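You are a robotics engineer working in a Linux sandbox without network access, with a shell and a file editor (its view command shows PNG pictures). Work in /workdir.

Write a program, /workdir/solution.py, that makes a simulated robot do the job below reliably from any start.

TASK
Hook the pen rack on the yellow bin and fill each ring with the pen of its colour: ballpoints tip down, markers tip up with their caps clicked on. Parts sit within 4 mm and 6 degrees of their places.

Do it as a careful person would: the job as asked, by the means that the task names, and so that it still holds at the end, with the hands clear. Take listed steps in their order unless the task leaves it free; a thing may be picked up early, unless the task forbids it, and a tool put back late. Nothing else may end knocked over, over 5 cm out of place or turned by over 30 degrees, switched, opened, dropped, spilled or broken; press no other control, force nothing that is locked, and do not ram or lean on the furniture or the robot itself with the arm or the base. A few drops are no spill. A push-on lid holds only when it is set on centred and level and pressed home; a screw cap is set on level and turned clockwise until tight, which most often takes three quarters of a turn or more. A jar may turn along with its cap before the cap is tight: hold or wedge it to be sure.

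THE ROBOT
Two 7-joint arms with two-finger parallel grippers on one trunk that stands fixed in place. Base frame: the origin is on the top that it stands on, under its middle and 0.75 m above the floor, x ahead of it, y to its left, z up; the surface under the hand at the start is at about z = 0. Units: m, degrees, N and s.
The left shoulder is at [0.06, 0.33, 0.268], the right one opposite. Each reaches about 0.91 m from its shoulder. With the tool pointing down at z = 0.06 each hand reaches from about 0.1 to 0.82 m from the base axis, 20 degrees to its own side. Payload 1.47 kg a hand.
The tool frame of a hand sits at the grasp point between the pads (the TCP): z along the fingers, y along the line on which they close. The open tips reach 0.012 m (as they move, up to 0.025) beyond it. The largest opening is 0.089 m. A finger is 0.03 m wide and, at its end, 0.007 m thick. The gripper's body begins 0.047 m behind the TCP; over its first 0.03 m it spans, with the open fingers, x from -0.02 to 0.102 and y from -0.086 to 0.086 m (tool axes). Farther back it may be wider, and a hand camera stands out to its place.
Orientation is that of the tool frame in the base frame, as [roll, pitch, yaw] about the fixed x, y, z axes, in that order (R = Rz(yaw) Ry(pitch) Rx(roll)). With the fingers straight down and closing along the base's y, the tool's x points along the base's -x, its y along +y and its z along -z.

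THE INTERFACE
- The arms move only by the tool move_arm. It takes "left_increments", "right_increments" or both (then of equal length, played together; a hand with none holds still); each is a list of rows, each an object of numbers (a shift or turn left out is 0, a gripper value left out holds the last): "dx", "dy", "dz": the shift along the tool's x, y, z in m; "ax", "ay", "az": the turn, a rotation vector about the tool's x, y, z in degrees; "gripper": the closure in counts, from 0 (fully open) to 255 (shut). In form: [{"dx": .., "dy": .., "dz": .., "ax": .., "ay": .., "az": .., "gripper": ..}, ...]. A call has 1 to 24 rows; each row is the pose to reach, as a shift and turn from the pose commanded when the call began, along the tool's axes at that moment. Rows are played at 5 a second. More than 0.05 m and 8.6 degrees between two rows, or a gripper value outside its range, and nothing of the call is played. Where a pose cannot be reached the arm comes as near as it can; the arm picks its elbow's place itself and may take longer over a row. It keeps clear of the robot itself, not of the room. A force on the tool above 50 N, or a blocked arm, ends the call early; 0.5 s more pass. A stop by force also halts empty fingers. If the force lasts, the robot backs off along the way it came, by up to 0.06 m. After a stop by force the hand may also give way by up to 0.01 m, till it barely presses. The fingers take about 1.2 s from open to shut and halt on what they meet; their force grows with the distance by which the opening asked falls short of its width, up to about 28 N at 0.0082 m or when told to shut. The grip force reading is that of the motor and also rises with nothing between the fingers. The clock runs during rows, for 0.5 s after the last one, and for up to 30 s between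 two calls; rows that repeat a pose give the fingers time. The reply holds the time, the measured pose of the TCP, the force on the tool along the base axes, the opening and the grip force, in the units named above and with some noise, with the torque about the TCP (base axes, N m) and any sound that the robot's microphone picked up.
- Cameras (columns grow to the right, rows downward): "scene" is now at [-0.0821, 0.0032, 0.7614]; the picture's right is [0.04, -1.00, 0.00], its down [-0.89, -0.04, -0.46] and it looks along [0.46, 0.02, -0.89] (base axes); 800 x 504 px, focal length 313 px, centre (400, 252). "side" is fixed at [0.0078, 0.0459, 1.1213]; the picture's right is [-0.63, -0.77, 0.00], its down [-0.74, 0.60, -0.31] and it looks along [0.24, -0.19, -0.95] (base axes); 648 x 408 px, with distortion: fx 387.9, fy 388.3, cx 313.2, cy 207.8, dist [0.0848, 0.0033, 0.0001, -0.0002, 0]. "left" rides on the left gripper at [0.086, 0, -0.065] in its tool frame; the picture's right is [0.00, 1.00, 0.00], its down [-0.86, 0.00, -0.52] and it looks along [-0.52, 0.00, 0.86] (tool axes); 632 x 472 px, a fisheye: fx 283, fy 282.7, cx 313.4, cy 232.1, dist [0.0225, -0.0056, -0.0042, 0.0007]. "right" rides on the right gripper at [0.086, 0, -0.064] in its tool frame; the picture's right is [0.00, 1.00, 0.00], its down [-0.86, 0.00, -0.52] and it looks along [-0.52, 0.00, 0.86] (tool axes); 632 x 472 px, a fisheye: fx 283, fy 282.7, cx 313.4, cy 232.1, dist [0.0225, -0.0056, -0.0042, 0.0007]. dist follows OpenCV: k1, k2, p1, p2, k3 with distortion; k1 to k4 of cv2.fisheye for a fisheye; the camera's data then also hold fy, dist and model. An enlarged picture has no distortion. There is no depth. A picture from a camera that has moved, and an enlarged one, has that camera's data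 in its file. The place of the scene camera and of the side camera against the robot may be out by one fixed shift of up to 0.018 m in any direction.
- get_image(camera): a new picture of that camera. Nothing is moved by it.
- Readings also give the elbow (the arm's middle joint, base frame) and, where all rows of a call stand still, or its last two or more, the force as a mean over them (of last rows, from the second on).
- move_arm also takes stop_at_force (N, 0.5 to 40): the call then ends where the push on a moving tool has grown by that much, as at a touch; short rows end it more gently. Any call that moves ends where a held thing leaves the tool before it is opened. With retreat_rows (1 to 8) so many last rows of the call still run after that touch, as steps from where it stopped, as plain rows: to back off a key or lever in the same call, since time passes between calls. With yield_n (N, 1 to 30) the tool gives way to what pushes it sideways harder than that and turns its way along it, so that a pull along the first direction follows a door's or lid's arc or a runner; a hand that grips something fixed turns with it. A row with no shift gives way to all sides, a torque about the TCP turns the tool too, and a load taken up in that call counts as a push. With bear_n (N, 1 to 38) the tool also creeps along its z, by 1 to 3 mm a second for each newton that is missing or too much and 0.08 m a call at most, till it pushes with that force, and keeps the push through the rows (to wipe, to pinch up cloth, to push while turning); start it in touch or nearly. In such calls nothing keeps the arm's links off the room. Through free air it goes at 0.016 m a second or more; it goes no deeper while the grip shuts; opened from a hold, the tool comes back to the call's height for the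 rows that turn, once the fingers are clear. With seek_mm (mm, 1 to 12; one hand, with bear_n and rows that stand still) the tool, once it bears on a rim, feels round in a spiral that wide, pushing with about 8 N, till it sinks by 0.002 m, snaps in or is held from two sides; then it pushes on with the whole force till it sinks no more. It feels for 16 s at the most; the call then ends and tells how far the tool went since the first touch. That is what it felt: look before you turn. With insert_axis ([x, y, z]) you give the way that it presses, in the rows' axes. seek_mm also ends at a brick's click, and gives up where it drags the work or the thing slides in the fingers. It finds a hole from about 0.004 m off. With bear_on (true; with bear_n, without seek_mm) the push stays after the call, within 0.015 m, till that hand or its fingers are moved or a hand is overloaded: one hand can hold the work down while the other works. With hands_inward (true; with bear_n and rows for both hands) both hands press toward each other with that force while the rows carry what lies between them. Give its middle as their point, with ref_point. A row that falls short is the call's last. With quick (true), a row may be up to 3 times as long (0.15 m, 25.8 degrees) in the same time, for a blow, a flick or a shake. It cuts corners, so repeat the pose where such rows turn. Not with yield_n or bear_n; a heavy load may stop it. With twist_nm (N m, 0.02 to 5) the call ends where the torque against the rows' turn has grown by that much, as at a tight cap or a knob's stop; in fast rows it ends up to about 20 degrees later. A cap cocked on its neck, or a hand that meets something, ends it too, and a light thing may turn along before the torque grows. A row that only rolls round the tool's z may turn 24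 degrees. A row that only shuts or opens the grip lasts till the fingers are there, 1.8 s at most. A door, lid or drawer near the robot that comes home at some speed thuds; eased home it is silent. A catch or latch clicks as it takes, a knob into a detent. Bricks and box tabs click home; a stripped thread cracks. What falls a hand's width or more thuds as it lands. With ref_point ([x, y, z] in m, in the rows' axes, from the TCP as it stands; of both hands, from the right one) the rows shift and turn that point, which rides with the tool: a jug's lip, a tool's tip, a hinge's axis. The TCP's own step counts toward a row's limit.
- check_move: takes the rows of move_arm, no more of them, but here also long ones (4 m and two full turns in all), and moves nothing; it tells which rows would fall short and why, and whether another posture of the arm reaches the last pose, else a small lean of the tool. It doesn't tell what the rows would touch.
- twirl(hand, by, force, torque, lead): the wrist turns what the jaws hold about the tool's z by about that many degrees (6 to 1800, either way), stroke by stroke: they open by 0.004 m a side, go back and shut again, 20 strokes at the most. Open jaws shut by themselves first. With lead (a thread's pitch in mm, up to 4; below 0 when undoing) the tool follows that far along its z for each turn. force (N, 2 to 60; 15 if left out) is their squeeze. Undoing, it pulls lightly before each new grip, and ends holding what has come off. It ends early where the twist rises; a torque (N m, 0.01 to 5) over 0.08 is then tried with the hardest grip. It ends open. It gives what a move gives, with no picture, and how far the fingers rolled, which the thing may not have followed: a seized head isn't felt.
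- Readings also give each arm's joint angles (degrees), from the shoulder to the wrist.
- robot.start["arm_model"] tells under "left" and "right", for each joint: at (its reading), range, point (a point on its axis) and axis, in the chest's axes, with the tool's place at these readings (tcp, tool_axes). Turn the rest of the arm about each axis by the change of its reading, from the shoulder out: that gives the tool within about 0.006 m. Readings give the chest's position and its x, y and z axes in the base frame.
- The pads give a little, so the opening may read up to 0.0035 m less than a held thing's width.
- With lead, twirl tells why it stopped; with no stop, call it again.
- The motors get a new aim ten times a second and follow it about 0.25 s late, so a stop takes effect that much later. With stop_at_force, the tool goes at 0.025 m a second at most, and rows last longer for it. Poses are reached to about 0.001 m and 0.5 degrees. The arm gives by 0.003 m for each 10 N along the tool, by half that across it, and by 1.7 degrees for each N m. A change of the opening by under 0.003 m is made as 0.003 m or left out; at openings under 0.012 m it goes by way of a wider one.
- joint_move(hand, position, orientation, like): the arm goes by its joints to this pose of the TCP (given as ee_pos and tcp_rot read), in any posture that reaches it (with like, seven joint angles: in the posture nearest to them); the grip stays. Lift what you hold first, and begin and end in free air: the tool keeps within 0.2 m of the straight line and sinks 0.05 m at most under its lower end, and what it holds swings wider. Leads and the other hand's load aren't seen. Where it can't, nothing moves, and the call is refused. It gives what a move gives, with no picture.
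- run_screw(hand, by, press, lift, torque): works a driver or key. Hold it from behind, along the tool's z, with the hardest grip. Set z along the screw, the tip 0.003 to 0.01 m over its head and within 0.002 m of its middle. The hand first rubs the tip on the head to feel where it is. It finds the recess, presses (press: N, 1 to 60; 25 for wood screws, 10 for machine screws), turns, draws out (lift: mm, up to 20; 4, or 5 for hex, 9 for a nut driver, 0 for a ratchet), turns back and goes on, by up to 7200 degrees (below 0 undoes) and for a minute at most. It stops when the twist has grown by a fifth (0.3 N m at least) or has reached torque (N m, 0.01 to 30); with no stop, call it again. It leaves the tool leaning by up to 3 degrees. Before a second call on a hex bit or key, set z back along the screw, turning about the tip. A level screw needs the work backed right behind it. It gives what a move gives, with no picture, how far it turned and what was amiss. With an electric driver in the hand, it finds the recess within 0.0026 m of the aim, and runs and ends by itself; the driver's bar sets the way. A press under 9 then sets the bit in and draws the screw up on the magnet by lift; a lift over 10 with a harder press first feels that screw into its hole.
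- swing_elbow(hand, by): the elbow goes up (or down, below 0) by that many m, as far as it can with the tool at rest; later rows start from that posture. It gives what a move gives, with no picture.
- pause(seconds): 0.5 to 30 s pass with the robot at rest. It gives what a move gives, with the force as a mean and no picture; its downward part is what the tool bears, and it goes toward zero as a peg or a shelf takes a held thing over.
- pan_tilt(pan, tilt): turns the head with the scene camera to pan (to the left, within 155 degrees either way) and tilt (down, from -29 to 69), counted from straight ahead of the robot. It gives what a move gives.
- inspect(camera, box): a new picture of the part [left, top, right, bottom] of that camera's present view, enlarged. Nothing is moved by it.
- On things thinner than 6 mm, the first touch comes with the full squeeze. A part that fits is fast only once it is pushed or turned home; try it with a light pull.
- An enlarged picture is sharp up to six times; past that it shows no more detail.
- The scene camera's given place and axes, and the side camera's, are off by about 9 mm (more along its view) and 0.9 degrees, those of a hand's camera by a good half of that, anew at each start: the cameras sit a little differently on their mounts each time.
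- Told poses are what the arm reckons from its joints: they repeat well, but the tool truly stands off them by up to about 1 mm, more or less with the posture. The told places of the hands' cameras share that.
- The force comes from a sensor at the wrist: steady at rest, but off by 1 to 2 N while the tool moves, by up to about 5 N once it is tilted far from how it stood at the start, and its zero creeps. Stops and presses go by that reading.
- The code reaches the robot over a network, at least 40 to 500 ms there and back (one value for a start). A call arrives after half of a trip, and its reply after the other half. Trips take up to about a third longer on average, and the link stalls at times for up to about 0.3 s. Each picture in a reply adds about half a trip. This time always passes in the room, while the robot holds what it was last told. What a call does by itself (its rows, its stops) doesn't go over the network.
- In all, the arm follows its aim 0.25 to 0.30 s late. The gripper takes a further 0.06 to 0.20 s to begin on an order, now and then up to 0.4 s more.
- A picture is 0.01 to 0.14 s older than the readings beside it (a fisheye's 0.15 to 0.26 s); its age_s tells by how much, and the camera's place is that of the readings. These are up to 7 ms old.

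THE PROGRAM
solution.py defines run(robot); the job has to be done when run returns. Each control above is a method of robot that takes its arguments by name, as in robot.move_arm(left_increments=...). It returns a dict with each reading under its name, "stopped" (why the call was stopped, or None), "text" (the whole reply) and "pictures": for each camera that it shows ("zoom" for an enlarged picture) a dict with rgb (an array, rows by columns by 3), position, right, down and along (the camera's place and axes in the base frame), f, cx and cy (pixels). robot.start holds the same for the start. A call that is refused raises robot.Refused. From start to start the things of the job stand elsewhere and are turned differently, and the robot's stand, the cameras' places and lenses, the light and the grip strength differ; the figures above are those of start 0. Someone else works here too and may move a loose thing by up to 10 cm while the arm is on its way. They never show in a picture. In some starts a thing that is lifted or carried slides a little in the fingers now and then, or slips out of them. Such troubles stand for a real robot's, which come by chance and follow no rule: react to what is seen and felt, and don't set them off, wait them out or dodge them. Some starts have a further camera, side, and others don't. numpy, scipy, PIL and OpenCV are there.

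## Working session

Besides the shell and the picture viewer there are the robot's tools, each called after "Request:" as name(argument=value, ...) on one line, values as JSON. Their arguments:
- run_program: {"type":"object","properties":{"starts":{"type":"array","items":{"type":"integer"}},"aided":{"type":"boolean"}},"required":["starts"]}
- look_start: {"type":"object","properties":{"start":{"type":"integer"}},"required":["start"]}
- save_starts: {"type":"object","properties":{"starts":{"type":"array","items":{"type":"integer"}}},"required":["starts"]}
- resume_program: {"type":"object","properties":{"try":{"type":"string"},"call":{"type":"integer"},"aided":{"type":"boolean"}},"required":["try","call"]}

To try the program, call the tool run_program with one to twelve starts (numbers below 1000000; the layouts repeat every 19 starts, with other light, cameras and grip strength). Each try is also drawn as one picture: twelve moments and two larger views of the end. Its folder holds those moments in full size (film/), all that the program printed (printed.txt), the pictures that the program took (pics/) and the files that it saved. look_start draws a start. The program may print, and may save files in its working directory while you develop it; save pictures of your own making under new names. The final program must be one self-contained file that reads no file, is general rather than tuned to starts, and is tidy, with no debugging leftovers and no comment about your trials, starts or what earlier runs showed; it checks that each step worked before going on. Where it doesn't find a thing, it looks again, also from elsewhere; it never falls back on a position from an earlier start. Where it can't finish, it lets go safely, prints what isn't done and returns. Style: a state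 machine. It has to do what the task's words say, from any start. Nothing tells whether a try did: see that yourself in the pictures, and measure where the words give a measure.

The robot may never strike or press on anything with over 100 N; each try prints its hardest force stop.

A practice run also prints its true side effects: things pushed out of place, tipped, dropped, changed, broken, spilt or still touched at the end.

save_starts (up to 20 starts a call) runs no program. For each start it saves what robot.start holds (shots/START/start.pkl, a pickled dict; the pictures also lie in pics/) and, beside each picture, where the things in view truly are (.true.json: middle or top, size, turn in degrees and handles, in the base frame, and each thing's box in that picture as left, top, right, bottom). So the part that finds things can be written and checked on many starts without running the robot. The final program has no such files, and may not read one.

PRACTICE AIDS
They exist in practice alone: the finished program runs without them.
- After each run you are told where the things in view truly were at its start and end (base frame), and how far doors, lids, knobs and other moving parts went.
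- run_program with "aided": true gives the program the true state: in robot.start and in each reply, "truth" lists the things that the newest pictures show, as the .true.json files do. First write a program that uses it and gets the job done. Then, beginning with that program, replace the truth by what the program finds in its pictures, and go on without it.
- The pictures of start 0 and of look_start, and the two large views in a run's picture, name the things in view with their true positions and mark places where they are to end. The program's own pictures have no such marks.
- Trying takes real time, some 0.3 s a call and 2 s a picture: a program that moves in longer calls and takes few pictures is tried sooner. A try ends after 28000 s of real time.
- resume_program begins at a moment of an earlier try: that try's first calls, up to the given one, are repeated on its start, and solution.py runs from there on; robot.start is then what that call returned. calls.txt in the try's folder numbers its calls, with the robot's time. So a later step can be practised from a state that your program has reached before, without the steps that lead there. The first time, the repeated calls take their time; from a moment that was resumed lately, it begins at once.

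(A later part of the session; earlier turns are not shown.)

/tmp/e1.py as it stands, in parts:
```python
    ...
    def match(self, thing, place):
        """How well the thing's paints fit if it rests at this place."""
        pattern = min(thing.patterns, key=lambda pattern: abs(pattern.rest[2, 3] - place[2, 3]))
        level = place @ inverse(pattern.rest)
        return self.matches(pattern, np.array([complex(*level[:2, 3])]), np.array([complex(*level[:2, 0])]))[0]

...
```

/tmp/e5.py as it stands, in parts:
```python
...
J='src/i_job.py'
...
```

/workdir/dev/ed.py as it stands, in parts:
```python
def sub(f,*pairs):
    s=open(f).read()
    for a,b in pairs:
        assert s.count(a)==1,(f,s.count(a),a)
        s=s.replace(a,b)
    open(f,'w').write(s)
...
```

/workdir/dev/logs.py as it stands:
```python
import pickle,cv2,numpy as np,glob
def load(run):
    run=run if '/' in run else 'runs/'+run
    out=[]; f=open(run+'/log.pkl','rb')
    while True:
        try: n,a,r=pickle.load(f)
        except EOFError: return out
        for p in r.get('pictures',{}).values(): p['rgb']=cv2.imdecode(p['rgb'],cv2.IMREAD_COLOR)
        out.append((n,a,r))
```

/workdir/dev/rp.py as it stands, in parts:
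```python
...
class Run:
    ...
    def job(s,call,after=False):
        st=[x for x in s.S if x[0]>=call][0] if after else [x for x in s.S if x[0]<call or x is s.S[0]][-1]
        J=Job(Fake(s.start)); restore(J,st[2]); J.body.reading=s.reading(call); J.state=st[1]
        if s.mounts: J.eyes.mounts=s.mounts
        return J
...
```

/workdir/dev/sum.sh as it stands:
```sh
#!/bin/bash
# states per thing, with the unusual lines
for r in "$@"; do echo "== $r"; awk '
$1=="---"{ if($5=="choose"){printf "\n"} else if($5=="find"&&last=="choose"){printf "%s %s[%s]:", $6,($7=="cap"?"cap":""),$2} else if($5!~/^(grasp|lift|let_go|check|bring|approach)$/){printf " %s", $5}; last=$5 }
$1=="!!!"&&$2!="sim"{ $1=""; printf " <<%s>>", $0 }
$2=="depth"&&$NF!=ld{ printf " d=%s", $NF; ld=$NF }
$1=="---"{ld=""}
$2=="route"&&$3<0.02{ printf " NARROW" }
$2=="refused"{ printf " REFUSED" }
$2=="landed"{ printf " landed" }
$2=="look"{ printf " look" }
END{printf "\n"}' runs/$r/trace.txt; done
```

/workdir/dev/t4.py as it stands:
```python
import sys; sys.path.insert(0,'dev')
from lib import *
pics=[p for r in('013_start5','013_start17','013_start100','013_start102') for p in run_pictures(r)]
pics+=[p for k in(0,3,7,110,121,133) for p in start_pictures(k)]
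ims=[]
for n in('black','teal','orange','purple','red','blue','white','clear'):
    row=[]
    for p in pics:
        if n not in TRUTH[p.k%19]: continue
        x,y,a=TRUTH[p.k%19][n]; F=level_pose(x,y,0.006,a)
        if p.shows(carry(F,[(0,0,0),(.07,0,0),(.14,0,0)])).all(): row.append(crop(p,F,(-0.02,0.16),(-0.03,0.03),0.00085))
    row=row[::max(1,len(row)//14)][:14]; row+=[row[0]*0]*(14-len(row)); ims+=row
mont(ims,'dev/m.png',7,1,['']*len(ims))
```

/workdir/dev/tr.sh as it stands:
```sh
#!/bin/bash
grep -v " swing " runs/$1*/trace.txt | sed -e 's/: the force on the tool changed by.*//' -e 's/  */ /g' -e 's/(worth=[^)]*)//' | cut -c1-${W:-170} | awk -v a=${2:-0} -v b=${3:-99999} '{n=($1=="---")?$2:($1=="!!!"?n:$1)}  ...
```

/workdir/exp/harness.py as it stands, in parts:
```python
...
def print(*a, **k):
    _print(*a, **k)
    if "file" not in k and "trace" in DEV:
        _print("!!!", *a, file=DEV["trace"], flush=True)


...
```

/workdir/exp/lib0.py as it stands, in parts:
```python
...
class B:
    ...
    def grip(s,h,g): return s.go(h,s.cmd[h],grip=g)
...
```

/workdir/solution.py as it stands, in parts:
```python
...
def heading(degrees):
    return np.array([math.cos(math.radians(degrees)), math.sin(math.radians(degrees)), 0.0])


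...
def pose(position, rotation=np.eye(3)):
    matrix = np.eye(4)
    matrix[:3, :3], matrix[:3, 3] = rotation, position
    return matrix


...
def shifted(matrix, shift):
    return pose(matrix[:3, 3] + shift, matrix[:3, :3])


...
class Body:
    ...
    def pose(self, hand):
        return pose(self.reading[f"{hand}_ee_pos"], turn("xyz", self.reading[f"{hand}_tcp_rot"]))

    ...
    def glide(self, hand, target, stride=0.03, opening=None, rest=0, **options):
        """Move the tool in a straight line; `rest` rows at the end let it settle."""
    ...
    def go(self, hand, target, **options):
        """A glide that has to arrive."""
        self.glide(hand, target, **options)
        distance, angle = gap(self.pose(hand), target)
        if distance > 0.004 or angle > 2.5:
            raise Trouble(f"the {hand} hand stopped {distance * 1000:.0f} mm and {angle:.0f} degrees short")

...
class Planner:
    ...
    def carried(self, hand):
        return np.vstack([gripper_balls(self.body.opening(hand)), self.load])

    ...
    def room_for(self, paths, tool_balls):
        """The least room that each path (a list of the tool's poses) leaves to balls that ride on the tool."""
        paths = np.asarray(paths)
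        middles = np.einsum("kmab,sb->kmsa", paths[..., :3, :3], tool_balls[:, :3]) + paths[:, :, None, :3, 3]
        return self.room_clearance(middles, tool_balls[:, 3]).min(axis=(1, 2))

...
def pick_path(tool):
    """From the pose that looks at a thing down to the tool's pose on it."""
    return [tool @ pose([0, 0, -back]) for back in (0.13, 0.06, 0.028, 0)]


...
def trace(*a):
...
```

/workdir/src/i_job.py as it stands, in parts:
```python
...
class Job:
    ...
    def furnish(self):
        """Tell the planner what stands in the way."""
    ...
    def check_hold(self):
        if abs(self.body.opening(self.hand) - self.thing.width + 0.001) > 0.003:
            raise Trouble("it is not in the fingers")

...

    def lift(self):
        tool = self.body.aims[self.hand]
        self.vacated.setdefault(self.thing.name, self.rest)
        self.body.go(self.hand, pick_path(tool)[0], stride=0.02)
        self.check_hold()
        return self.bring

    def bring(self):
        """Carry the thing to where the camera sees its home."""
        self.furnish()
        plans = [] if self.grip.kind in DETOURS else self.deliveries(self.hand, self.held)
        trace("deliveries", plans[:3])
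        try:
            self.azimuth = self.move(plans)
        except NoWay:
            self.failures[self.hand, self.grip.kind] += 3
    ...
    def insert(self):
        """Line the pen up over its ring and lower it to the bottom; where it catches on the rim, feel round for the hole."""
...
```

```bash
cd /workdir; dev/sum.sh 037_start245 037_start238 037_start228 037_start236; W=190 dev/tr.sh 037_start245 | head -70
```

```text
== 037_start245
 survey sweep look
rack [28]: examine << rack: the right hand stopped 36 mm and 0 degrees short>> recover find look find examine << rack: dropped on purpose>> recover find look find look find examine hook
black [93]: examine insert d=-0.0015 d=0.0408
teal [123]: put_off
orange [123]: examine insert d=0.0004 d=0.0422
purple [158]: examine find examine insert d=0.0420
teal [197]: examine set_down find examine << teal: dropped on purpose>> recover find look find look find examine set_down find examine insert relocate insert d=0.0319
orange cap[314]: examine press
purple cap[344]: examine << purple cap: dropped on purpose>> recover relocate find look find examine find peer find look find look find look find examine find look find examine find peer find look find look find look find examine find peer find scout find examine find peer find scout find examine find peer find scout find examine give_up
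red [459]: examine REFUSED insert d=0.0141 d=0.0391
white [499]: examine REFUSED insert d=0.0126 d=0.0383
blue [543]: examine << blue: dropped on purpose>> recover find look find examine find examine insert d=0.0127 d=0.0380
clear [605]: examine drag find examine insert insert d=0.0398
 finish report << Not done: purple cap.>>
== 037_start238
 survey sweep look
rack [28]: examine << rack: the right arm was stopped on its way>> recover relocate find look find look find look find look find look find look find look find look find look find << rack: not found>> give_up
 finish report << Not done: rack, black, teal, orange, purple, orange cap, purple cap, red, white, blue, clear.>>
== 037_start228
 survey sweep look
rack [28]: examine hook
black [54]: examine insert d=0.0417
teal [93]: examine insert d=0.0413
orange [134]: examine insert d=0.0421
purple [166]: examine insert d=0.0423
orange cap[197]: examine << orange cap: dropped on purpose>> recover relocate find look find put_off
purple cap[220]: examine << purple cap: dropped on purpose>> recover relocate find look find look find examine find put_off
orange cap[249]: peer find look find look find look find look find scout find examine << orange cap: the fingers came down on something>> recover find examine find examine << orange cap: the right hand stopped 6 mm and 0 degrees short>> recover find examine find examine find examine find examine find examine find examine find examine find examine give_up
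purple cap[342]: peer find examine find look find look find look find look find look find look find look find scout find examine find look find peer nudge find examine press
red [460]: examine set_down REFUSED find examine insert d=0.0404
white [537]: examine insert d=0.0162 d=0.0407
blue [572]: examine insert d=0.0155 d=0.0410
clear [608]: peer nudge find examine insert d=0.0152 d=0.0399
 finish report << Not done: orange cap.>>
== 037_start236
 survey sweep look
rack [28]: examine hook
black [53]: examine find examine REFUSED insert d=0.0419
teal [98]: look find look find examine REFUSED insert d=0.0414
orange [148]: examine insert d=0.0422
purple [179]: examine << purple: dropped on purpose>> recover relocate find look find peer << purple: no hand can get at it>> recover find peer << purple: no hand can get at it>> recover find peer << purple: no hand can get at it>> recover find peer << purple: no hand can get at it>> recover find peer << purple: no hand can get at it>> recover give_up
orange cap[243]: examine << orange cap: dropped on purpose>> recover relocate find look find look find look find look find put_off
orange cap[277]: look find peer find look find scout find examine find look find peer find look find peer find look find look find peer find examine find peer find look find look find peer find scout find scout find scout find examine find examine find examine find examine find examine find examine find look find examine find scout find examine find peer find examine find << orange cap: not found>> give_up
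red [444]: examine << red: dropped on purpose>> recover find look find examine insert d=0.0429
white [499]: put_off
blue [499]: examine insert d=0.0161 d=0.0394
clear [533]: put_off
white [533]: examine set_down find examine insert d=0.0399
clear [592]: peer nudge find examine insert d=0.0400
 finish report << Not done: purple, purple cap, orange cap.>>
--- 0 t=0 real=0 survey None
 0 route 0.0300 1
 5 route 0.0300 1
--- 9 t=15 real=18 sweep None
 9 route 0.0300 1
 15 route 0.0300 1
 18 route 0.0300 1
 21 route 0.0300 1
 24 bin <[ 540.7 -286.4 0. ] rv[ 0. 0. -44.3] yaw-44.3> 0.9459
 24 look at [ 0.7 -0.4 0. ]
 24 route 0.0300 1
--- 28 t=61 real=110 choose right
--- 28 t=61 real=110 find rack right
--- 28 t=61 real=110 approach rack right
 28 sighting <[438.1 -32.8 46. ] rv[ 0. 0. 144.] yaw144.0> 0.9822 (np.float64(0.44934179408717545), 'right', -90)
 28 route 0.0300 1
--- 30 t=67 real=115 examine rack right
 34 rest <[441.1 -32.3 46. ] rv[ 0. 0. 144.7] yaw144.7> [0.9583 0.9583 0.9557 0.9583]
 34 match [0.9308] -0.2583
 34 grip (kind=-90 opening=0.0215 cost=0) <[ 0. 0. 35.] rv[ 127.3 -127.3 0. ] yaw-90.0>
--- 34 t=72 real=125 grasp rack right
--- 37 t=80 real=131 lift rack right
 38 stopped stopped in row 6 (right hand): the held thing left the tool; the commanded pose is now the measured one
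!!! rack: the right hand stopped 36 mm and 0 degrees short
--- 38 t=81 real=133 recover rack right
--- 40 t=85 real=136 find rack right
 40 look at [ 0.5 -0.15 0. ]
 40 route 0.0300 1
--- 43 t=88 real=145 find rack right
--- 43 t=88 real=145 approach rack right
 43 sighting <[433.1 -28.4 46. ] rv[ 0. 0. 140.] yaw140.0> 0.9482 (np.float64(0.7383661759443404), 'right', 90)
 43 route 0.0300 1
--- 46 t=97 real=153 examine rack right
 50 rest <[430.9 -30.3 46. ] rv[ 0. 0. 141.3] yaw141.3> [0.9818 0.9844 0.9792 0.9818]
 50 match [0.9639] -0.2844
 50 grip (kind=90 opening=0.0215 cost=0) <[ 0. 0. 35.] rv[127.3 127.3 0. ] yaw90.0>
--- 50 t=101 real=162 grasp rack right
--- 53 t=108 real=169 lift rack right
--- 54 t=110 real=171 bring rack right
 54 deliveries [(cost=0.4456 hand=right choice=0) (cost=0.4998 hand=right choice=0) (cost=0.5493 hand=right choice=0)]
 54 route 0.0300 1
 57 DROPPED rack [ 0.4491 -0.0723 0.2475]
!!! rack: dropped on purpose
--- 57 t=116 real=177 recover rack right
--- 59 t=119 real=180 find rack right
 59 look at [ 0.5 -0.2 0. ]
 59 route 0.0300 1
--- 62 t=122 real=188 find rack right
 62 look at [0.35 0.05 0. ]
 62 route 0.0300 1
--- 66 t=129 real=199 find rack right
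--- 66 t=129 real=199 approach rack right
 66 sighting <[445.3 -83.5 46. ] rv[ 0. 0. 160.] yaw160.0> 0.8710 (np.float64(5.611581302021226), 'right', 90)
 66 route 0.0300 1
--- 67 t=135 real=203 examine rack right
 71 rest <[442. -86.4 46. ] rv[ 0. 0. 159.5] yaw159.5> [0.9792 0.9844 0.9870 0.9870]
 71 match [0.9864] -0.2870
 71 grip (kind=90 opening=0.0215 cost=0) <[ 0. 0. 35.] rv[127.3 127.3 0. ] yaw90.0>
--- 71 t=139 real=211 grasp rack right
--- 74 t=146 real=218 lift rack right
--- 75 t=148 real=221 bring rack right
 75 deliveries [(cost=0.5049 hand=right choice=0) (cost=0.5946 hand=right choice=0) (cost=0.6134 hand=right choice=0)]
 75 route 0.0300 3
--- 79 t=158 real=235 hook rack right
 81 hold <[-0.7 -1.1 4.9] rv[ 0.1 0.1 -0.1] yaw-0.1> [0.8770 0.9412 0.9412]
 81 bin <[ 545.9 -287.9 0. ] rv[ 0. 0. -44.4] yaw-44.4> 1.0000
 87 height -0.0015
--- 87 t=170 real=250 let_go rack right
--- 91 t=176 real=256 check rack right
 93 bin <[ 540.6 -281.8 0. ] rv[ 0. 0. -42.9] yaw-42.9> 0.9231
```

```bash
cd /workdir; W=190 dev/tr.sh 037_start245 91 130 | head -40; cat /tmp/t4.py; timeout 100 python3 /tmp/t4.py 037_start245 78 100
```

```text
--- 91 t=176 real=256 check rack right
 93 bin <[ 540.6 -281.8 0. ] rv[ 0. 0. -42.9] yaw-42.9> 0.9231
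 93 check <[ 4.9 1.8 -1.8] rv[ 0.1 -0. -1.3] yaw-1.3> 0.9219
--- 93 t=177 real=258 choose rack right
--- 93 t=177 real=258 find black right
--- 93 t=177 real=258 approach black right
 93 sighting <[ 254.4 -221.6 8.8] rv[ 0. 0. -28.] yaw-28.0> 0.9166 (np.float64(1.860532650202071), 'right', 12)
 93 route 0.0300 1
--- 94 t=180 real=261 examine black right
 98 rest <[ 256.1 -223.6 8.8] rv[ 0. 0. -30.1] yaw-30.1> [0.7921 0.7978 0.7921 0.7978 0.5955 0.6067 0.6067 0.6011]
 98 match [0.9921] -0.1178
 98 grip (kind=12 opening=0.0310 cost=0.1785) <[85.1 0. 19.4] rv[179. 0. -18.8] yaw0.0>
--- 98 t=185 real=271 grasp black right
 101 stopped stopped in row 6 (right hand)
 101 touch -0.0003
--- 103 t=195 real=278 lift black right
--- 104 t=197 real=280 bring black right
 104 deliveries [(cost=0.3787 hand=right choice=-224.2736) (cost=0.4041 hand=right choice=120.7264) (cost=0.4212 hand=right choice=-119.2736)]
 104 route 0.0300 1
--- 106 t=202 real=286 insert black right
 108 rack <[ 505.2 -248.7 114. ] rv[ 0. 0. -44.1] yaw-44.1> 0.8381 0.8851
 108 hold <[-0.2 0.2 0.4] rv[ 0. -0.1 -0.1] yaw-0.1> [0.7976 0.8214 0.8214]
 113 rack <[ 504.6 -248. 114. ] rv[ 0. 0. -44.2] yaw-44.2> 0.8491 0.9952
 116 stopped stopped in row 4 (right hand)
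 116 depth [ 0. 0.0001 -0.0015] -0.0015
 117 stopped stopped in row 2 (right hand): it sank and bears again, or is held from two sides; the commanded pose is now the measured one
 117 depth [ 0.0029 -0.0002 0.0408] 0.0408
 117 depth [ 0.0029 -0.0002 0.0408] 0.0408
--- 117 t=223 real=320 let_go black right
--- 121 t=228 real=326 check black right
 123 rack <[ 501.6 -249.3 114. ] rv[ 0. 0. -44.3] yaw-44.3> 0.8692 0.9444
 123 check <[-0.7 0.4 -0.6] rv[-0. 0.4 0.2] yaw0.2> 0.9569
--- 123 t=229 real=329 choose black right
--- 123 t=229 real=329 find teal right
--- 123 t=229 real=329 approach teal right
 123 sighting <[ 74.6 -198.6 8.7] rv[ 0. 0. -44.] yaw-44.0> 0.7750 (np.float64(16.11362530302584), 'left', 'pinch')
--- 123 t=229 real=331 put_off teal right
--- 123 t=229 real=331 choose teal right
--- 123 t=229 real=331 find orange right
--- 123 t=229 real=331 approach orange right
import sys; sys.path.insert(0,'dev')
from ins import *
R=Run(sys.argv[1]); a,b=int(sys.argv[2]),int(sys.argv[3]); J=R.job(a); h=J.hand; T0=None
for c in range(a,b):
    n,ar,r=R.calls[c]
    if 'left_ee_pos' not in r: continue
    T=pose(r[h+'_ee_pos'],turn('xyz',r[h+'_tcp_rot']))@J.held
    tr={t['name']:t for t in r.get('truth') or []}; pen=[t for t in r['truth'] if t['name']==J.thing.name+' pen button']
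    print(c,'S' if r['stopped'] else ' ',np.round(T[:3,3]*1000,1),'F',np.array(r[h+'_contact_force']),'M',np.array(r[h+'_moment']),tr['pen rack']['centre'],tr['pen rack']['yaw'],tr['pen rack'].get('tilt'),pen and (pen[0]['centre'],np.round(np.degrees(pen[0]['axis'][:2]),1)))
78   [ 592.4 -211.8  221.9] F [-0.6 -0.1 -0.9] M [ 0.01 -0.08  0.  ] [0.598, -0.202, 0.215] -120.0 6 []
79   [ 586.9 -331.2  189.1] F [-0.1  0.2 -1.3] M [-0.02 -0.02  0.  ] [0.579, -0.324, 0.178] -44.0 0 []
80   [ 586.9 -331.1  189.2] F [-0.1  0.  -1.4] M [-0.01 -0.01  0.  ] [0.578, -0.324, 0.178] -44.0 0 []
82   [ 513.5 -255.5  179.3] F [ 0.1  0.  -1. ] M [ 0.    0.02 -0.01] [0.505, -0.248, 0.168] -44.0 0 []
83   [ 513.7 -255.6  178.8] F [-0.1 -0.2 -1.4] M [ 0.03 -0.01  0.  ] [0.505, -0.248, 0.167] -44.0 0 []
84   [ 513.9 -256.1  130.8] F [-0.2  0.  -1.2] M [-0.01 -0.03  0.  ] [0.505, -0.248, 0.119] -44.0 0 []
85   [ 504.6 -246.2  130.9] F [ 0.  -0.1 -1.3] M [0. 0. 0.] [0.496, -0.239, 0.119] -44.0 0 []
86   [ 504.7 -246.3  130.9] F [-0.1  0.  -1.4] M [ 0.01 -0.01  0.  ] [0.496, -0.239, 0.119] -44.0 0 []
87   [ 505.5 -247.   117.4] F [-0.3  0.   3.3] M [-0.08  0.08  0.02] [0.497, -0.239, 0.106] -44.0 0 []
88   [ 505.5 -247.   117.4] F [-0.3 -0.1  3.4] M [-0.04  0.1   0.01] [0.497, -0.239, 0.106] -44.0 0 []
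89   [ 505.5 -247.   117.4] F [-0.2 -0.1 -0.1] M [ 0.02 -0.02  0.  ] [0.497, -0.239, 0.106] -44.0 0 []
90   [ 505.1 -247.2  145.7] F [-0.3 -0.1 -0.3] M [ 0.02 -0.04 -0.01] [0.497, -0.239, 0.106] -44.0 0 []
91   [ 505.6 -247.2  205.9] F [-0.2  0.2 -0.3] M [-0.02 -0.02  0.  ] [0.497, -0.239, 0.106] -44.0 0 []
92   [ 505.6 -247.2  205.7] F [ 0.   0.  -0.4] M [0. 0. 0.] [0.497, -0.239, 0.106] -44.0 0 []
94   [ 338.9 -287.4  122.8] F [0.  0.4 0.2] M [-0.08  0.    0.01] [0.497, -0.239, 0.106] -44.0 0 []
95   [ 339.4 -287.3  123.1] F [0.  0.3 0.5] M [-0.06  0.    0.  ] [0.497, -0.239, 0.106] -44.0 0 []
97   [ 339.4 -287.3  123.1] F [-0.2  0.   0.2] M [-0.02 -0.01  0.  ] [0.497, -0.239, 0.106] -44.0 0 []
99   [ 334.  -268.7   53. ] F [0.  0.2 0.4] M [-0.04  0.    0.01] [0.497, -0.239, 0.106] -44.0 0 []
```

```bash
cd /workdir; cat > /tmp/t5.py <<'E'
import sys; sys.path.insert(0,'dev')
from ins import *
R=Run(sys.argv[1]); last=None
for c,(n,ar,r) in enumerate(R.calls):
    tr={t['name']:t for t in (r.get('truth') or [])} if isinstance(r,dict) else {}
    if 'pen rack' in tr:
        t=tr['pen rack']; b=[v for k,v in tr.items() if 'bin' in k]
        key=(tuple(t['centre']),t['yaw'],t.get('tilt'))
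        if key!=last and c>int(sys.argv[2]): print(c,n,key,b and (b[0]['centre'],b[0]['yaw']), r.get('stopped'))
        last=key
E
timeout 100 python3 /tmp/t5.py 037_start245 90
```

```text
Traceback (most recent call last):
  File "/tmp/t5.py", line 4, in <module>
    for c,(n,ar,r) in enumerate(R.calls):
          ^^^^^^^^
TypeError: cannot unpack non-iterable int object
```

```bash
cd /workdir; sed -i 's/for c,(n,ar,r) in enumerate(R.calls):/for c,(n,ar,r) in sorted(R.calls.items()):/' /tmp/t5.py; timeout 100 python3 /tmp/t5.py 037_start245 90
```

```text
117 move_arm ((0.494, -0.24, 0.106), -44.0, 0) ([0.542, -0.286, 0.055], -44.0) stopped in row 2 (right hand): it sank and bears again, or is held from two sides; the commanded pose is now the measured one
152 move_arm ((0.491, -0.245, 0.106), -43.0, 0) ([0.54, -0.289, 0.055], -43.0) stopped in row 2 (right hand): it sank and bears again, or is held from two sides; the commanded pose is now the measured one
191 move_arm ((0.492, -0.245, 0.106), -43.0, 0) ([0.54, -0.289, 0.055], -43.0) stopped in row 18 (right hand): the force on the tool changed by as much as was asked; the commanded pose now lies on the row's line, as far along as the tool got
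268 move_arm ((0.498, -0.254, 0.11), -43.0, 4) ([0.538, -0.292, 0.055], -43.0) None
308 move_arm ((0.499, -0.256, 0.111), -44.0, 4) ([0.538, -0.292, 0.055], -43.0) stopped in row 15 (right hand): the force on the tool changed by as much as was asked; the commanded pose now lies on the row's line, as far along as the tool got
310 move_arm ((0.499, -0.256, 0.11), -44.0, 4) ([0.538, -0.292, 0.055], -43.0) None
491 move_arm ((0.499, -0.255, 0.11), -44.0, 4) ([0.538, -0.292, 0.055], -43.0) stopped in row 8 (right hand): the force on the tool changed by as much as was asked; the commanded pose now lies on the row's line, as far along as the tool got
492 move_arm ((0.5, -0.257, 0.11), -44.0, 4) ([0.538, -0.292, 0.055], -43.0) stopped in row 2 (right hand): it sank and bears again, or is held from two sides; the commanded pose is now the measured one
535 move_arm ((0.5, -0.257, 0.11), -43.0, 4) ([0.538, -0.292, 0.055], -43.0) stopped in row 8 (right hand): the force on the tool changed by as much as was asked; the commanded pose now lies on the row's line, as far along as the tool got
536 move_arm ((0.502, -0.257, 0.11), -43.0, 4) ([0.538, -0.292, 0.055], -43.0) stopped in row 2 (right hand): it sank and bears again, or is held from two sides; the commanded pose is now the measured one
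598 move_arm ((0.502, -0.259, 0.11), -44.0, 4) ([0.538, -0.292, 0.055], -44.0) stopped in row 2 (right hand): it sank and bears again, or is held from two sides; the commanded pose is now the measured one
```

```bash
cd /workdir; W=200 dev/tr.sh 037_start245 255 312 | cut -c1-200; cat > /tmp/t6.py <<'E'
import sys; sys.path.insert(0,'dev')
from ins import *
R=Run(sys.argv[1]); a,b=int(sys.argv[2]),int(sys.argv[3]); h=sys.argv[4]
for c in range(a,b):
    n,ar,r=R.calls[c]
    if 'left_ee_pos' not in r: continue
    tr={t['name']:t for t in r.get('truth') or []}
    print(c,n,'S' if r['stopped'] else ' ',r[h+'_ee_pos'],r[h+'_tcp_rot'],'F',r[h+'_contact_force'],r[h+'_gripper_width'],[(t['centre'],t.get('tilt')) for k,t in tr.items() if k in sys.argv[5:]])
E
timeout 100 python3 /tmp/t6.py 037_start245 262 272 right 'pen rack' 'teal marker'
```

```text
--- 257 t=472 real=613 find teal right
--- 257 t=472 real=613 approach teal right
 257 sighting <[ 352.9 -113.6 8.8] rv[ 0. 0. -56.] yaw-56.0> 0.9393 (np.float64(12.900103983730718), 'right', 'relay')
 257 route 0.0300 1
--- 258 t=479 real=620 examine teal right
 262 rest <[ 343.6 -116.2 8.8] rv[ 0. 0. -52.3] yaw-52.3> [0.9551 0.9551 0.9551 0.9551 0.7191 0.7247 0.7303 0.7247]
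 262 match [1.0000] -0.2751
 262 grip (kind=relay opening=0.0310 cost=0.5900) <[22. 0. 16.8] rv[ 0. 180. 0.] yaw180.0>
--- 262 t=484 real=632 grasp teal right
 265 stopped stopped in row 7 (right hand)
 265 touch -0.0001
--- 267 t=495 real=641 lift teal right
--- 268 t=497 real=645 bring teal right
 268 deliveries []
--- 268 t=497 real=645 set_down teal right
 268 route 0.0300 1
 269 set down <[390.3 3.7 8.6] rv[ 0. 0. -35.3] yaw-35.3> 1.2965
 271 stopped stopped in row 17 (right hand)
--- 274 t=515 real=673 find teal right
--- 274 t=515 real=673 approach teal right
 274 sighting <[390.3 3.7 8.6] rv[ 0. 0. -35.3] yaw-35.3> 1.0000 (np.float64(1.1804176900184844), 'right', 0)
 274 route 0.0300 1
--- 275 t=520 real=679 examine teal right
 279 rest <[392.8 1. 8.7] rv[ 0. 0. -35.2] yaw-35.2> [0.9944 0.9944 0.9944 0.9944 0.7809 0.7697 0.7697 0.7697]
 279 match [1.0000] -0.3144
 279 grip (kind=0 opening=0.0310 cost=0.0000) <[81. 0. 16.8] rv[180. 0. 0.] yaw0.0>
--- 279 t=525 real=689 grasp teal right
 282 stopped stopped in row 6 (right hand)
 282 touch -0.0005
--- 284 t=536 real=698 lift teal right
--- 285 t=538 real=700 bring teal right
 285 deliveries [(cost=0.6516 hand=right choice=121.5813) (cost=0.7778 hand=right choice=106.5813) (cost=1.0702 hand=right choice=-223.4187)]
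 285 route 0.0300 2
--- 288 t=543 real=707 insert teal right
 290 rack <[ 507.4 -271.3 114. ] rv[ 0. 0. -44.2] yaw-44.2> 0.4783 0.3333
--- 290 t=544 real=710 relocate teal right
 292 route 0.0300 1
 296 rack <[ 505.4 -263. 114. ] rv[ 0. 0. -43.4] yaw-43.4> 0.7216 0.9049
--- 296 t=552 real=724 bring teal right
 296 deliveries [(cost=0.6275 hand=right choice=121.5743) (cost=0.6839 hand=right choice=106.5743) (cost=1.0582 hand=right choice=-223.4257)]
 296 route 0.0300 1
--- 298 t=556 real=731 insert teal right
 300 rack <[ 507. -271.4 114. ] rv[ 0. 0. -44.4] yaw-44.4> 0.8095 0.6667
 300 hold <[-0.2 0.1 0.3] rv[-0. 0.4 -0.1] yaw-0.1> [0.8589 0.8537 0.8537]
 305 rack <[ 506.2 -264.5 114. ] rv[ 0. 0. -43.8] yaw-43.8> 0.6875 0.8889
 308 stopped stopped in row 15 (right hand)
 308 depth [ 0.0001 -0.0007 0.0319] 0.0319
 308 depth [ 0.0001 -0.0007 0.0319] 0.0319
 308 depth [ 0.0001 -0.0007 0.0319] 0.0319
--- 308 t=570 real=751 let_go teal right
--- 312 t=575 real=757 check teal right
263 move_arm   [0.3578, -0.1339, 0.0854] [-179.9, 0.2, 127.7] F [0.0, -0.4, -0.1] 0.0307 [([0.492, -0.245, 0.106], 0)]
264 move_arm   [0.3571, -0.134, 0.0321] [-179.9, 0.2, 127.7] F [-0.1, -0.3, 0.0] 0.0307 [([0.492, -0.245, 0.106], 0)]
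265 move_arm S [0.3576, -0.1337, 0.0245] [-179.9, 0.2, 127.7] F [-0.3, -0.5, 0.5] 0.0307 [([0.492, -0.245, 0.106], 0)]
266 move_arm   [0.3564, -0.1335, 0.0255] [-180.0, 0.2, 127.7] F [-0.2, -0.2, 0.1] 0.0307 [([0.492, -0.245, 0.106], 0)]
267 move_arm   [0.3565, -0.1335, 0.0255] [-180.0, 0.2, 127.7] F [-0.3, -0.2, 0.1] 0.0168 [([0.492, -0.245, 0.106], 0)]
268 move_arm   [0.3568, -0.1334, 0.1565] [180.0, -0.1, 127.7] F [-0.3, -0.2, -0.7] 0.0168 [([0.498, -0.254, 0.11], 4)]
269 joint_move   [0.4088, -0.009, 0.1554] [179.8, -0.2, 144.9] F [-0.2, -0.2, -0.3] 0.0168 [([0.498, -0.254, 0.11], 4)]
270 move_arm   [0.4081, -0.0098, 0.085] [179.9, -0.2, 144.8] F [-0.4, -0.4, -0.3] 0.0168 [([0.498, -0.254, 0.11], 4)]
271 move_arm S [0.409, -0.0094, 0.0265] [179.9, -0.1, 144.8] F [-0.3, -0.5, -0.3] 0.0168 [([0.498, -0.254, 0.11], 4)]
```

```bash
cd /workdir; cat dev/build.py; cat exp/harness.py; cat dev/ev.py | head -60
```

```text
"""build.py [--resume RUN CALL [STATE]] [--stop EXPR] [--exp FILE]"""
import sys,glob,pickle,zlib,base64,argparse
sys.path.insert(0,'dev')
from logs import load
ap=argparse.ArgumentParser(); ap.add_argument('--resume',nargs='+'); ap.add_argument('--stop'); ap.add_argument('--exp'); ap.add_argument('--first'); ap.add_argument('--drops',type=float,default=0); a=ap.parse_args()
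src=''.join(open(f).read() for f in sorted(glob.glob('src/*.py')))+open('exp/harness.py').read()
res=None
if a.resume:
    run,call=a.resume[0],int(a.resume[1]); f=open(f'runs/{run}/states.pkl','rb'); S=[]
    while True:
        try: S.append(pickle.load(f))
        except EOFError: break
    S=[s for s in S if s[0]==call and (len(a.resume)<3 or s[1]==a.resume[2])]
    n,name,data=S[0]; start=pickle.load(open(f'runs/{run}/log.pkl','rb'))[2]
    import cv2
    start['pictures']={k:dict(p,rgb=cv2.imdecode(p['rgb'],1).shape) for k,p in start['pictures'].items()}
    res=base64.b85encode(zlib.compress(pickle.dumps((n,name,data,start)))).decode(); print('resume at',n,name)
src+=f"\n\nRESUME = {res!r}\nFIRST = {a.first!r}\nEXPERIMENT = None\nDROPS = {a.drops}\nSTOP = {'lambda job, state: '+a.stop if a.stop else None}\n"
if a.exp: src+=open(a.exp).read()
open('solution.py','w').write(src); compile(src,'solution.py','exec')


# ================================================================ development harness
import base64, os, pickle, time, traceback, zlib
np.set_printoptions(precision=4, suppress=True, linewidth=200)
DEV = {}


def short(a):
    if isinstance(a, np.ndarray) and a.shape == (4, 4):
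        return f"<{np.round(a[:3, 3] * 1000, 1)} rv{np.round(Rotation.from_matrix(a[:3, :3]).as_rotvec(degrees=True), 1)} yaw{bearing(a[:3, 0]):.1f}>"
    if isinstance(a, (float, np.floating)):
        return f"{a:.4f}"
    if isinstance(a, tuple) and hasattr(a, "_fields"):
        return "(" + " ".join(f"{k}={short(v)}" for k, v in zip(a._fields, a) if k not in ("posture", "tool")) + ")"
    if isinstance(a, list):
        return "[" + " ".join(map(short, a)) + "]"
    return str(a)


def plain(x):
    if isinstance(x, tuple) and hasattr(x, "_fields"):
        return ("NT", type(x).__name__, [plain(v) for v in x])
    if isinstance(x, (Bin, Rack, Round)):
        return ("THING", x.name)
    if isinstance(x, cKDTree):
        return ("TREE", np.array(x.data))
    if isinstance(x, Counter):
        return x
    if isinstance(x, dict):
        return {k: plain(v) for k, v in x.items()}
    if isinstance(x, list):
        return [plain(v) for v in x]
    return x


def rich(x, things):
    if isinstance(x, tuple) and len(x) and isinstance(x[0], str):
        if x[0] == "NT":
            return globals()[x[1]](*[rich(v, things) for v in x[2]])
        if x[0] == "THING":
            return things[x[1]]
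        if x[0] == "TREE":
            return cKDTree(x[1])
    if isinstance(x, dict) and not isinstance(x, Counter):
        return {k: rich(v, things) for k, v in x.items()}
    if isinstance(x, list):
        return [rich(v, things) for v in x]
    return x


SKIP = ("overview", "body", "planner", "eyes", "things", "table", "robot", "chains", "views", "reading", "random")


def snapshot(job):
    return {part: plain({k: v for k, v in vars(o).items() if k not in SKIP}) for part, o in
            (("job", job), ("body", job.body), ("planner", job.planner), ("eyes", job.eyes), ("table", job.table))}


def restore(job, data):
    for part, o in (("job", job), ("body", job.body), ("planner", job.planner), ("eyes", job.eyes), ("table", job.table)):
        vars(o).update(rich(data[part], job.things))


def trace(*a):
    if "robot" not in DEV:
        return
    r = DEV["robot"]
    if a[0] == "STATE":
        job, state = a[1:]
        DEV["job"], DEV["state"] = job, state.__name__
        line = f"--- {r.n} t={job.body.reading['time']:.0f} real={time.time() - DEV['t0']:.0f} {state.__name__} {job.thing.name if job.thing else ''} {job.hand}"
        pickle.dump((r.n, state.__name__, snapshot(job)), DEV["states"])
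        DEV["states"].flush()
        if DEV.get("stop") and DEV["stop"](job, state.__name__):
            raise StopIteration
    else:
        line = f"    {r.n} " + " ".join(short(x) for x in a)
    print(line, file=DEV["trace"], flush=True)


class Logged:
    def __init__(self, robot, start=None, n=0):
        self._r = robot
        self.Refused = robot.Refused
        self.start = start or robot.start
        self.file = open("log.pkl", "wb")
        self.n = n
        self.dump("start", {}, self.start)

    def dump(self, name, args, reply):
        r = dict(reply, n=self.n)
        r["pictures"] = {k: dict(p, rgb=cv2.imencode(".jpg", p["rgb"], [cv2.IMWRITE_JPEG_QUALITY, 97, cv2.IMWRITE_JPEG_SAMPLING_FACTOR, cv2.IMWRITE_JPEG_SAMPLING_FACTOR_444])[1]) for k, p in (reply.get("pictures") or {}).items()}
        pickle.dump((name, args, r), self.file)
        self.file.flush()

    def __getattr__(self, name):
        def call(**args):
            try:
                reply = getattr(self._r, name)(**args)
            except self.Refused as e:
                self.n += 1
                self.dump(name, args, {"refused": str(e)})
                raise
            self.n += 1
            self.dump(name, args, reply)
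            if reply.get("stopped"):
                trace("stopped", reply["stopped"])
            return reply
        return call


_print = print


def print(*a, **k):
    _print(*a, **k)
    if "file" not in k and "trace" in DEV:
        _print("!!!", *a, file=DEV["trace"], flush=True)


_swing = Body.swing


def dropping_swing(self, hand, posture):
    job = DEV.get("job")
    if DROPS and job and DEV["state"] == "bring" and job.held is not None:
        rng = DEV.setdefault("rng", np.random.default_rng(int(self.robot.start["pictures"]["scene"]["rgb"].sum()) + 1))
        fate = DEV.setdefault("fates", {})
        if job.thing.name not in fate:
            fate[job.thing.name] = int(rng.integers(1, 3)) if rng.random() < DROPS else -1
        fate[job.thing.name] -= 1
        if fate[job.thing.name] == 0:
            now = self.posture(hand)
            _swing(self, hand, now + (posture - now) * rng.uniform(0.1, 0.9))
            self.set_opening(hand, 0.03)
            self.set_opening(hand, 0)
            trace("DROPPED", job.thing.name, self.pose(hand)[:3, 3])
            raise Trouble("dropped on purpose")
    _swing(self, hand, posture)


Body.swing = dropping_swing


def run(robot):
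    DEV.update(trace=open("trace.txt", "w"), states=open("states.pkl", "wb"), t0=time.time(), stop=STOP)
    if RESUME:
        n, name, data, start = pickle.loads(zlib.decompress(base64.b85decode(RESUME)))
        start["pictures"] = {k: dict(p, rgb=np.zeros(p["rgb"], np.uint8)) for k, p in start["pictures"].items()}
        logged = DEV["robot"] = Logged(robot, start, n)
        job = Job(logged)
        restore(job, data)
        job.body.reading = robot.start if "left_ee_pos" in robot.start else logged.pause(seconds=0.5)
        first = getattr(job, FIRST or name)
    else:
        job = Job(DEV.setdefault("robot", Logged(robot)))
        first = job.survey
    try:
        EXPERIMENT(job) if EXPERIMENT else job.run(first)
    except StopIteration:
        pass
    except Exception:
        print(traceback.format_exc())
    print(f"sim {job.body.reading['time']:.0f} s, real {time.time() - DEV['t0']:.0f} s, calls {DEV['robot'].n}")
"""ev.py RUN...: events from truth: things that moved while not held, slides of held things, final tilts"""
import sys; sys.path.insert(0,'dev')
from rp import *
for name in sys.argv[1:]:
    R=Run(name); last=None; print('==',R.name)
    for c,(n,a,r) in R.calls.items():
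        for t in r.get('truth') or []:
            if t['name']=='parts bin':
                k=(t['centre'],t['yaw'],t['tilt'])
                if last is None or np.linalg.norm(np.subtract(k[0],last[0]))>0.004: print('bin',c,n,k); last=k
    T={}
    for c,(n,a,r) in R.calls.items():
        for t in r.get('truth') or []:
            if 'pen button' in t['name']: T[t['name']]=t['axis']
    print({k.split()[0]:round(math.degrees(math.asin(min(1,np.hypot(*v[:2])))),1) for k,v in T.items()})
```

```bash
cd /workdir; cat dev/ed.py; python3 - <<'E'
import sys; sys.path.insert(0,'dev')
from ed import *
sub('src/i_job.py',('''    def lift(self):
        tool = self.body.aims[self.hand]
        self.vacated.setdefault(self.thing.name, self.rest)
        self.body.go(self.hand, pick_path(tool)[0], stride=0.02)
        self.check_hold()
''','''    def lift(self):
        """Raise the thing; where a part of it lies under the bin's rim, draw it out first."""
        body, hand = self.body, self.hand
        self.vacated.setdefault(self.thing.name, self.rest)
        self.furnish()
        shifts = [np.zeros(3)] + [reach * heading(yaw) for reach in (0.012, 0.024, 0.036) for yaw in range(0, 360, 45)]
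        paths = [[shifted(body.aims[hand] @ pose([0, 0, -back]), shift) for back in np.linspace(0.01, 0.13, 13)] for shift in shifts]
        room = self.planner.room_for(paths, self.planner.load)
        choice = 0 if room[0] > 0 else np.minimum(self.planner.room_for(paths, self.planner.carried(hand)), 0.004).argmax()
        trace("lift", room[0], shifts[choice])
        if choice:
            body.glide(hand, paths[choice][0], stride=0.006, stop_at_force=6)
        body.go(hand, paths[choice][-1], stride=0.02)
        self.check_hold()
'''))
E
cat > dev/final.py <<'E'
"""final.py: solution.py without the development traces"""
import glob,re,ast
src=''.join(open(f).read() for f in sorted(glob.glob('src/*.py')))
src=''.join(l for l in src.splitlines(True) if not re.match(r'\s*trace\(',l) and l!='import time\n')
tree=ast.parse(src)
names={n.id for n in ast.walk(tree) if isinstance(n,ast.Name) and isinstance(n.ctx,ast.Load)}|{n.attr for n in ast.walk(tree) if isinstance(n,ast.Attribute) and isinstance(n.ctx,ast.Load)}
for n in ast.walk(tree):
    if isinstance(n,(ast.FunctionDef,ast.ClassDef)) and n.name not in names and n.name not in('run','__init__'): print('unused def',n.name)
    if isinstance(n,ast.Name) and isinstance(n.ctx,ast.Store) and n.id not in names and n.id!='_': print('unused name',n.id,n.lineno)
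    if isinstance(n,ast.Attribute) and isinstance(n.ctx,ast.Store) and n.attr not in names: print('unused attr',n.attr,n.lineno)
    if isinstance(n,(ast.Import,ast.ImportFrom)):
        for a in n.names:
            if (a.asname or a.name) not in names: print('unused import',a.name)
    if isinstance(n,ast.FunctionDef):
        loads={m.id for m in ast.walk(n) if isinstance(m,ast.Name) and isinstance(m.ctx,ast.Load)}
        for m in ast.walk(n):
            if isinstance(m,ast.Name) and isinstance(m.ctx,ast.Store) and m.id not in loads and m.id!='_': print('unused local',n.name,m.id)
assert 'trace' not in src
open('solution.py','w').write(src); print(len(src.splitlines()),'lines')
E
python3 dev/final.py; python3 dev/build.py
```

```text
def sub(f,*pairs):
    s=open(f).read()
    for a,b in pairs:
        assert s.count(a)==1,(f,s.count(a),a)
        s=s.replace(a,b)
    open(f,'w').write(s)
def between(f,a,b,new):
    s=open(f).read(); assert s.count(a)==1,(a,s.count(a)); i=s.index(a); j=s.index(b,i+1); open(f,'w').write(s[:i]+new+s[j:])
1899 lines
```

```bash
cd /workdir; cat dev/rp.py | head -70; cat > /tmp/t7.py <<'E'
import sys,glob,os; sys.path.insert(0,'dev')
from rp import *
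for d in sorted(glob.glob('runs/03[3457]_*')):
    name=os.path.basename(d); R=Run(name); out=[]
    for l in open(d+'/trace.txt'):
        p=l.split()
        if p[0]=='---' and p[4]=='lift':
            try: J=R.job(int(p[1]))
            except Exception as e: print(name,'err',e); break
            if J.held is None: continue
            if not hasattr(J.planner,'seen') or not isinstance(J.planner.seen,list): J.planner.seen=[]
            J.furnish(); hand=J.hand; body=J.body
            shifts = [np.zeros(3)] + [reach * heading(yaw) for reach in (0.012, 0.024, 0.036) for yaw in range(0, 360, 45)]
            paths = [[shifted(body.aims[hand] @ pose([0, 0, -back]), shift) for back in np.linspace(0.01, 0.13, 13)] for shift in shifts]
            room = J.planner.room_for(paths, J.planner.load)
            if room[0]<=0.001:
                r2=J.planner.room_for(paths, J.planner.carried(hand)); c=np.minimum(r2,0.004).argmax()
                out.append((p[1],J.thing.name,J.grip.kind,round(room[0]*1000,1),np.round(shifts[c][:2]*1000),round(r2[c]*1000,1)))
    print(name,out)
E
timeout 500 python3 /tmp/t7.py
```

```text
import sys,glob; sys.path.insert(0,'dev')
from lib import *
_h=open('exp/harness.py').read(); exec(_h[:_h.index('def trace(')])
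def overlay(p,items,pad=15,size=520,gain=1.2,around=None,dot=1):
    """items: list of (points, frame, colour)"""
    pxs=[(p.project(carry(F,pts[:,:3])),p.shows(carry(F,pts[:,:3])),c) for pts,F,c in items]
    al=np.vstack([q[p.frames(carry(F,pts[:,:3]))] for (q,_,_),(pts,F,c) in zip(pxs,items)]) if around is None else p.project(around)
    if around is False or not len(al): al=np.array([[0,0],[2000,2000]])
    lo=np.maximum(al.min(0)-pad,0).astype(int); hi=np.minimum(al.max(0)+pad,p.data['rgb'].shape[1::-1]).astype(int)
    im=bright(p.data['rgb'][lo[1]:hi[1],lo[0]:hi[0]],gain,0.8); s=size/max(im.shape[:2]); im=cv2.resize(im,None,fx=s,fy=s,interpolation=cv2.INTER_CUBIC)
    for px,sh,c in pxs:
        for q,v in zip(px,sh): cv2.circle(im,tuple(np.rint(((q-lo+0.5)*s-0.5)*8).astype(int).clip(-30000,30000)),int(dot*8),c if v else (90,90,90),-1,cv2.LINE_AA,3)
    return im
MAG,GRN,CYA=(255,0,255),(0,255,0),(255,255,0)
class Run:
    def __init__(s,name):
        s.name=os.path.basename(glob.glob(f'runs/{name}*')[0]); s.k=int(s.name.split('start')[-1].split('_')[0]); s.L=load(s.name); s.start=s.L[0][2]
        s.calls={r.get('n',-1):(n,a,r) for n,a,r in s.L}; s.S=[]; f=open(f'runs/{s.name}/states.pkl','rb')
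        s.mounts=None
        while True:
            try: s.S.append(pickle.load(f))
            except EOFError: break
    def recal(s):
        st=pickle.load(open(f'shots/{s.k}/start.pkl','rb')) if s.start['pictures']['left']['rgb'].max()==0 else s.start; E=Eyes(None)
        for h in HANDS: E.calibrate(h,st['pictures'][h])
        s.mounts=E.mounts; return s
    def reading(s,call):
        while 'left_ee_pos' not in s.calls.get(call,(0,0,{}))[2]: call-=1
        return s.calls[call][2]
    def job(s,call,after=False):
        st=[x for x in s.S if x[0]>=call][0] if after else [x for x in s.S if x[0]<call or x is s.S[0]][-1]
        J=Job(Fake(s.start)); restore(J,st[2]); J.body.reading=s.reading(call); J.state=st[1]
        if s.mounts: J.eyes.mounts=s.mounts
        return J
    def pic(s,call):
        J=s.job(call); n,a,r=s.calls[call]; c=a['camera']
        p=J.eyes.picture(list(r['pictures'].values())[0],J.body.pose(c)@J.eyes.mounts[c] if c in HANDS else None); p.truth=r.get('truth'); p.J=J; p.cam=c; p.call=call; p.k=s.k
        return p
    def pics(s,state=None,name=None):
        out=[]
        for c,(n,a,r) in s.calls.items():
            if n in('get_image','inspect') and r.get('pictures'):
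                st=[x for x in s.S if x[0]<c or x is s.S[0]][-1]; th=st[2]['job']['thing']
                if (state is None or st[1] in state.split()) and (name is None or (th and th[1] in name.split(','))): out.append(c)
        return out
def outl(p,thing,F): return thing.outline(carry(inverse(F),p.eye))
033_start198 []
033_start201 []
033_start204 []
033_start207 []
034_start194 []
034_start195 []
034_start200 []
034_start202 []
034_start206 []
034_start209 []
035_start210 []
035_start211 []
035_start212 []
035_start213 []
035_start214 []
035_start215 []
035_start216 []
035_start217 []
035_start218 []
035_start222 []
035_start224 []
035_start227 []
037_start228 []
037_start231 []
037_start232 []
037_start233 []
037_start236 []
037_start238 []
037_start239 []
037_start245 []
```

```bash
cd /workdir; sed -i 's/R.job(int(p\[1\]))/R.job(int(p[1]),True)/' /tmp/t7.py; timeout 500 python3 /tmp/t7.py | grep -v '\[\]$'
```

```text
037_start236 [('478', 'red', 0, np.float64(0.1), array([-17., -17.]), np.float64(7.6))]
037_start245 [('74', 'rack', 90, np.float64(-9.0), array([ 0., 24.]), np.float64(7.8)), ('267', 'teal', 'relay', np.float64(-2.9), array([ 0., 12.]), np.float64(5.4))]
```

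```bash
cd /workdir; python3 dev/build.py; tail -6 solution.py
```

```text
RESUME = None
FIRST = None
EXPERIMENT = None
DROPS = 0
STOP = None
```

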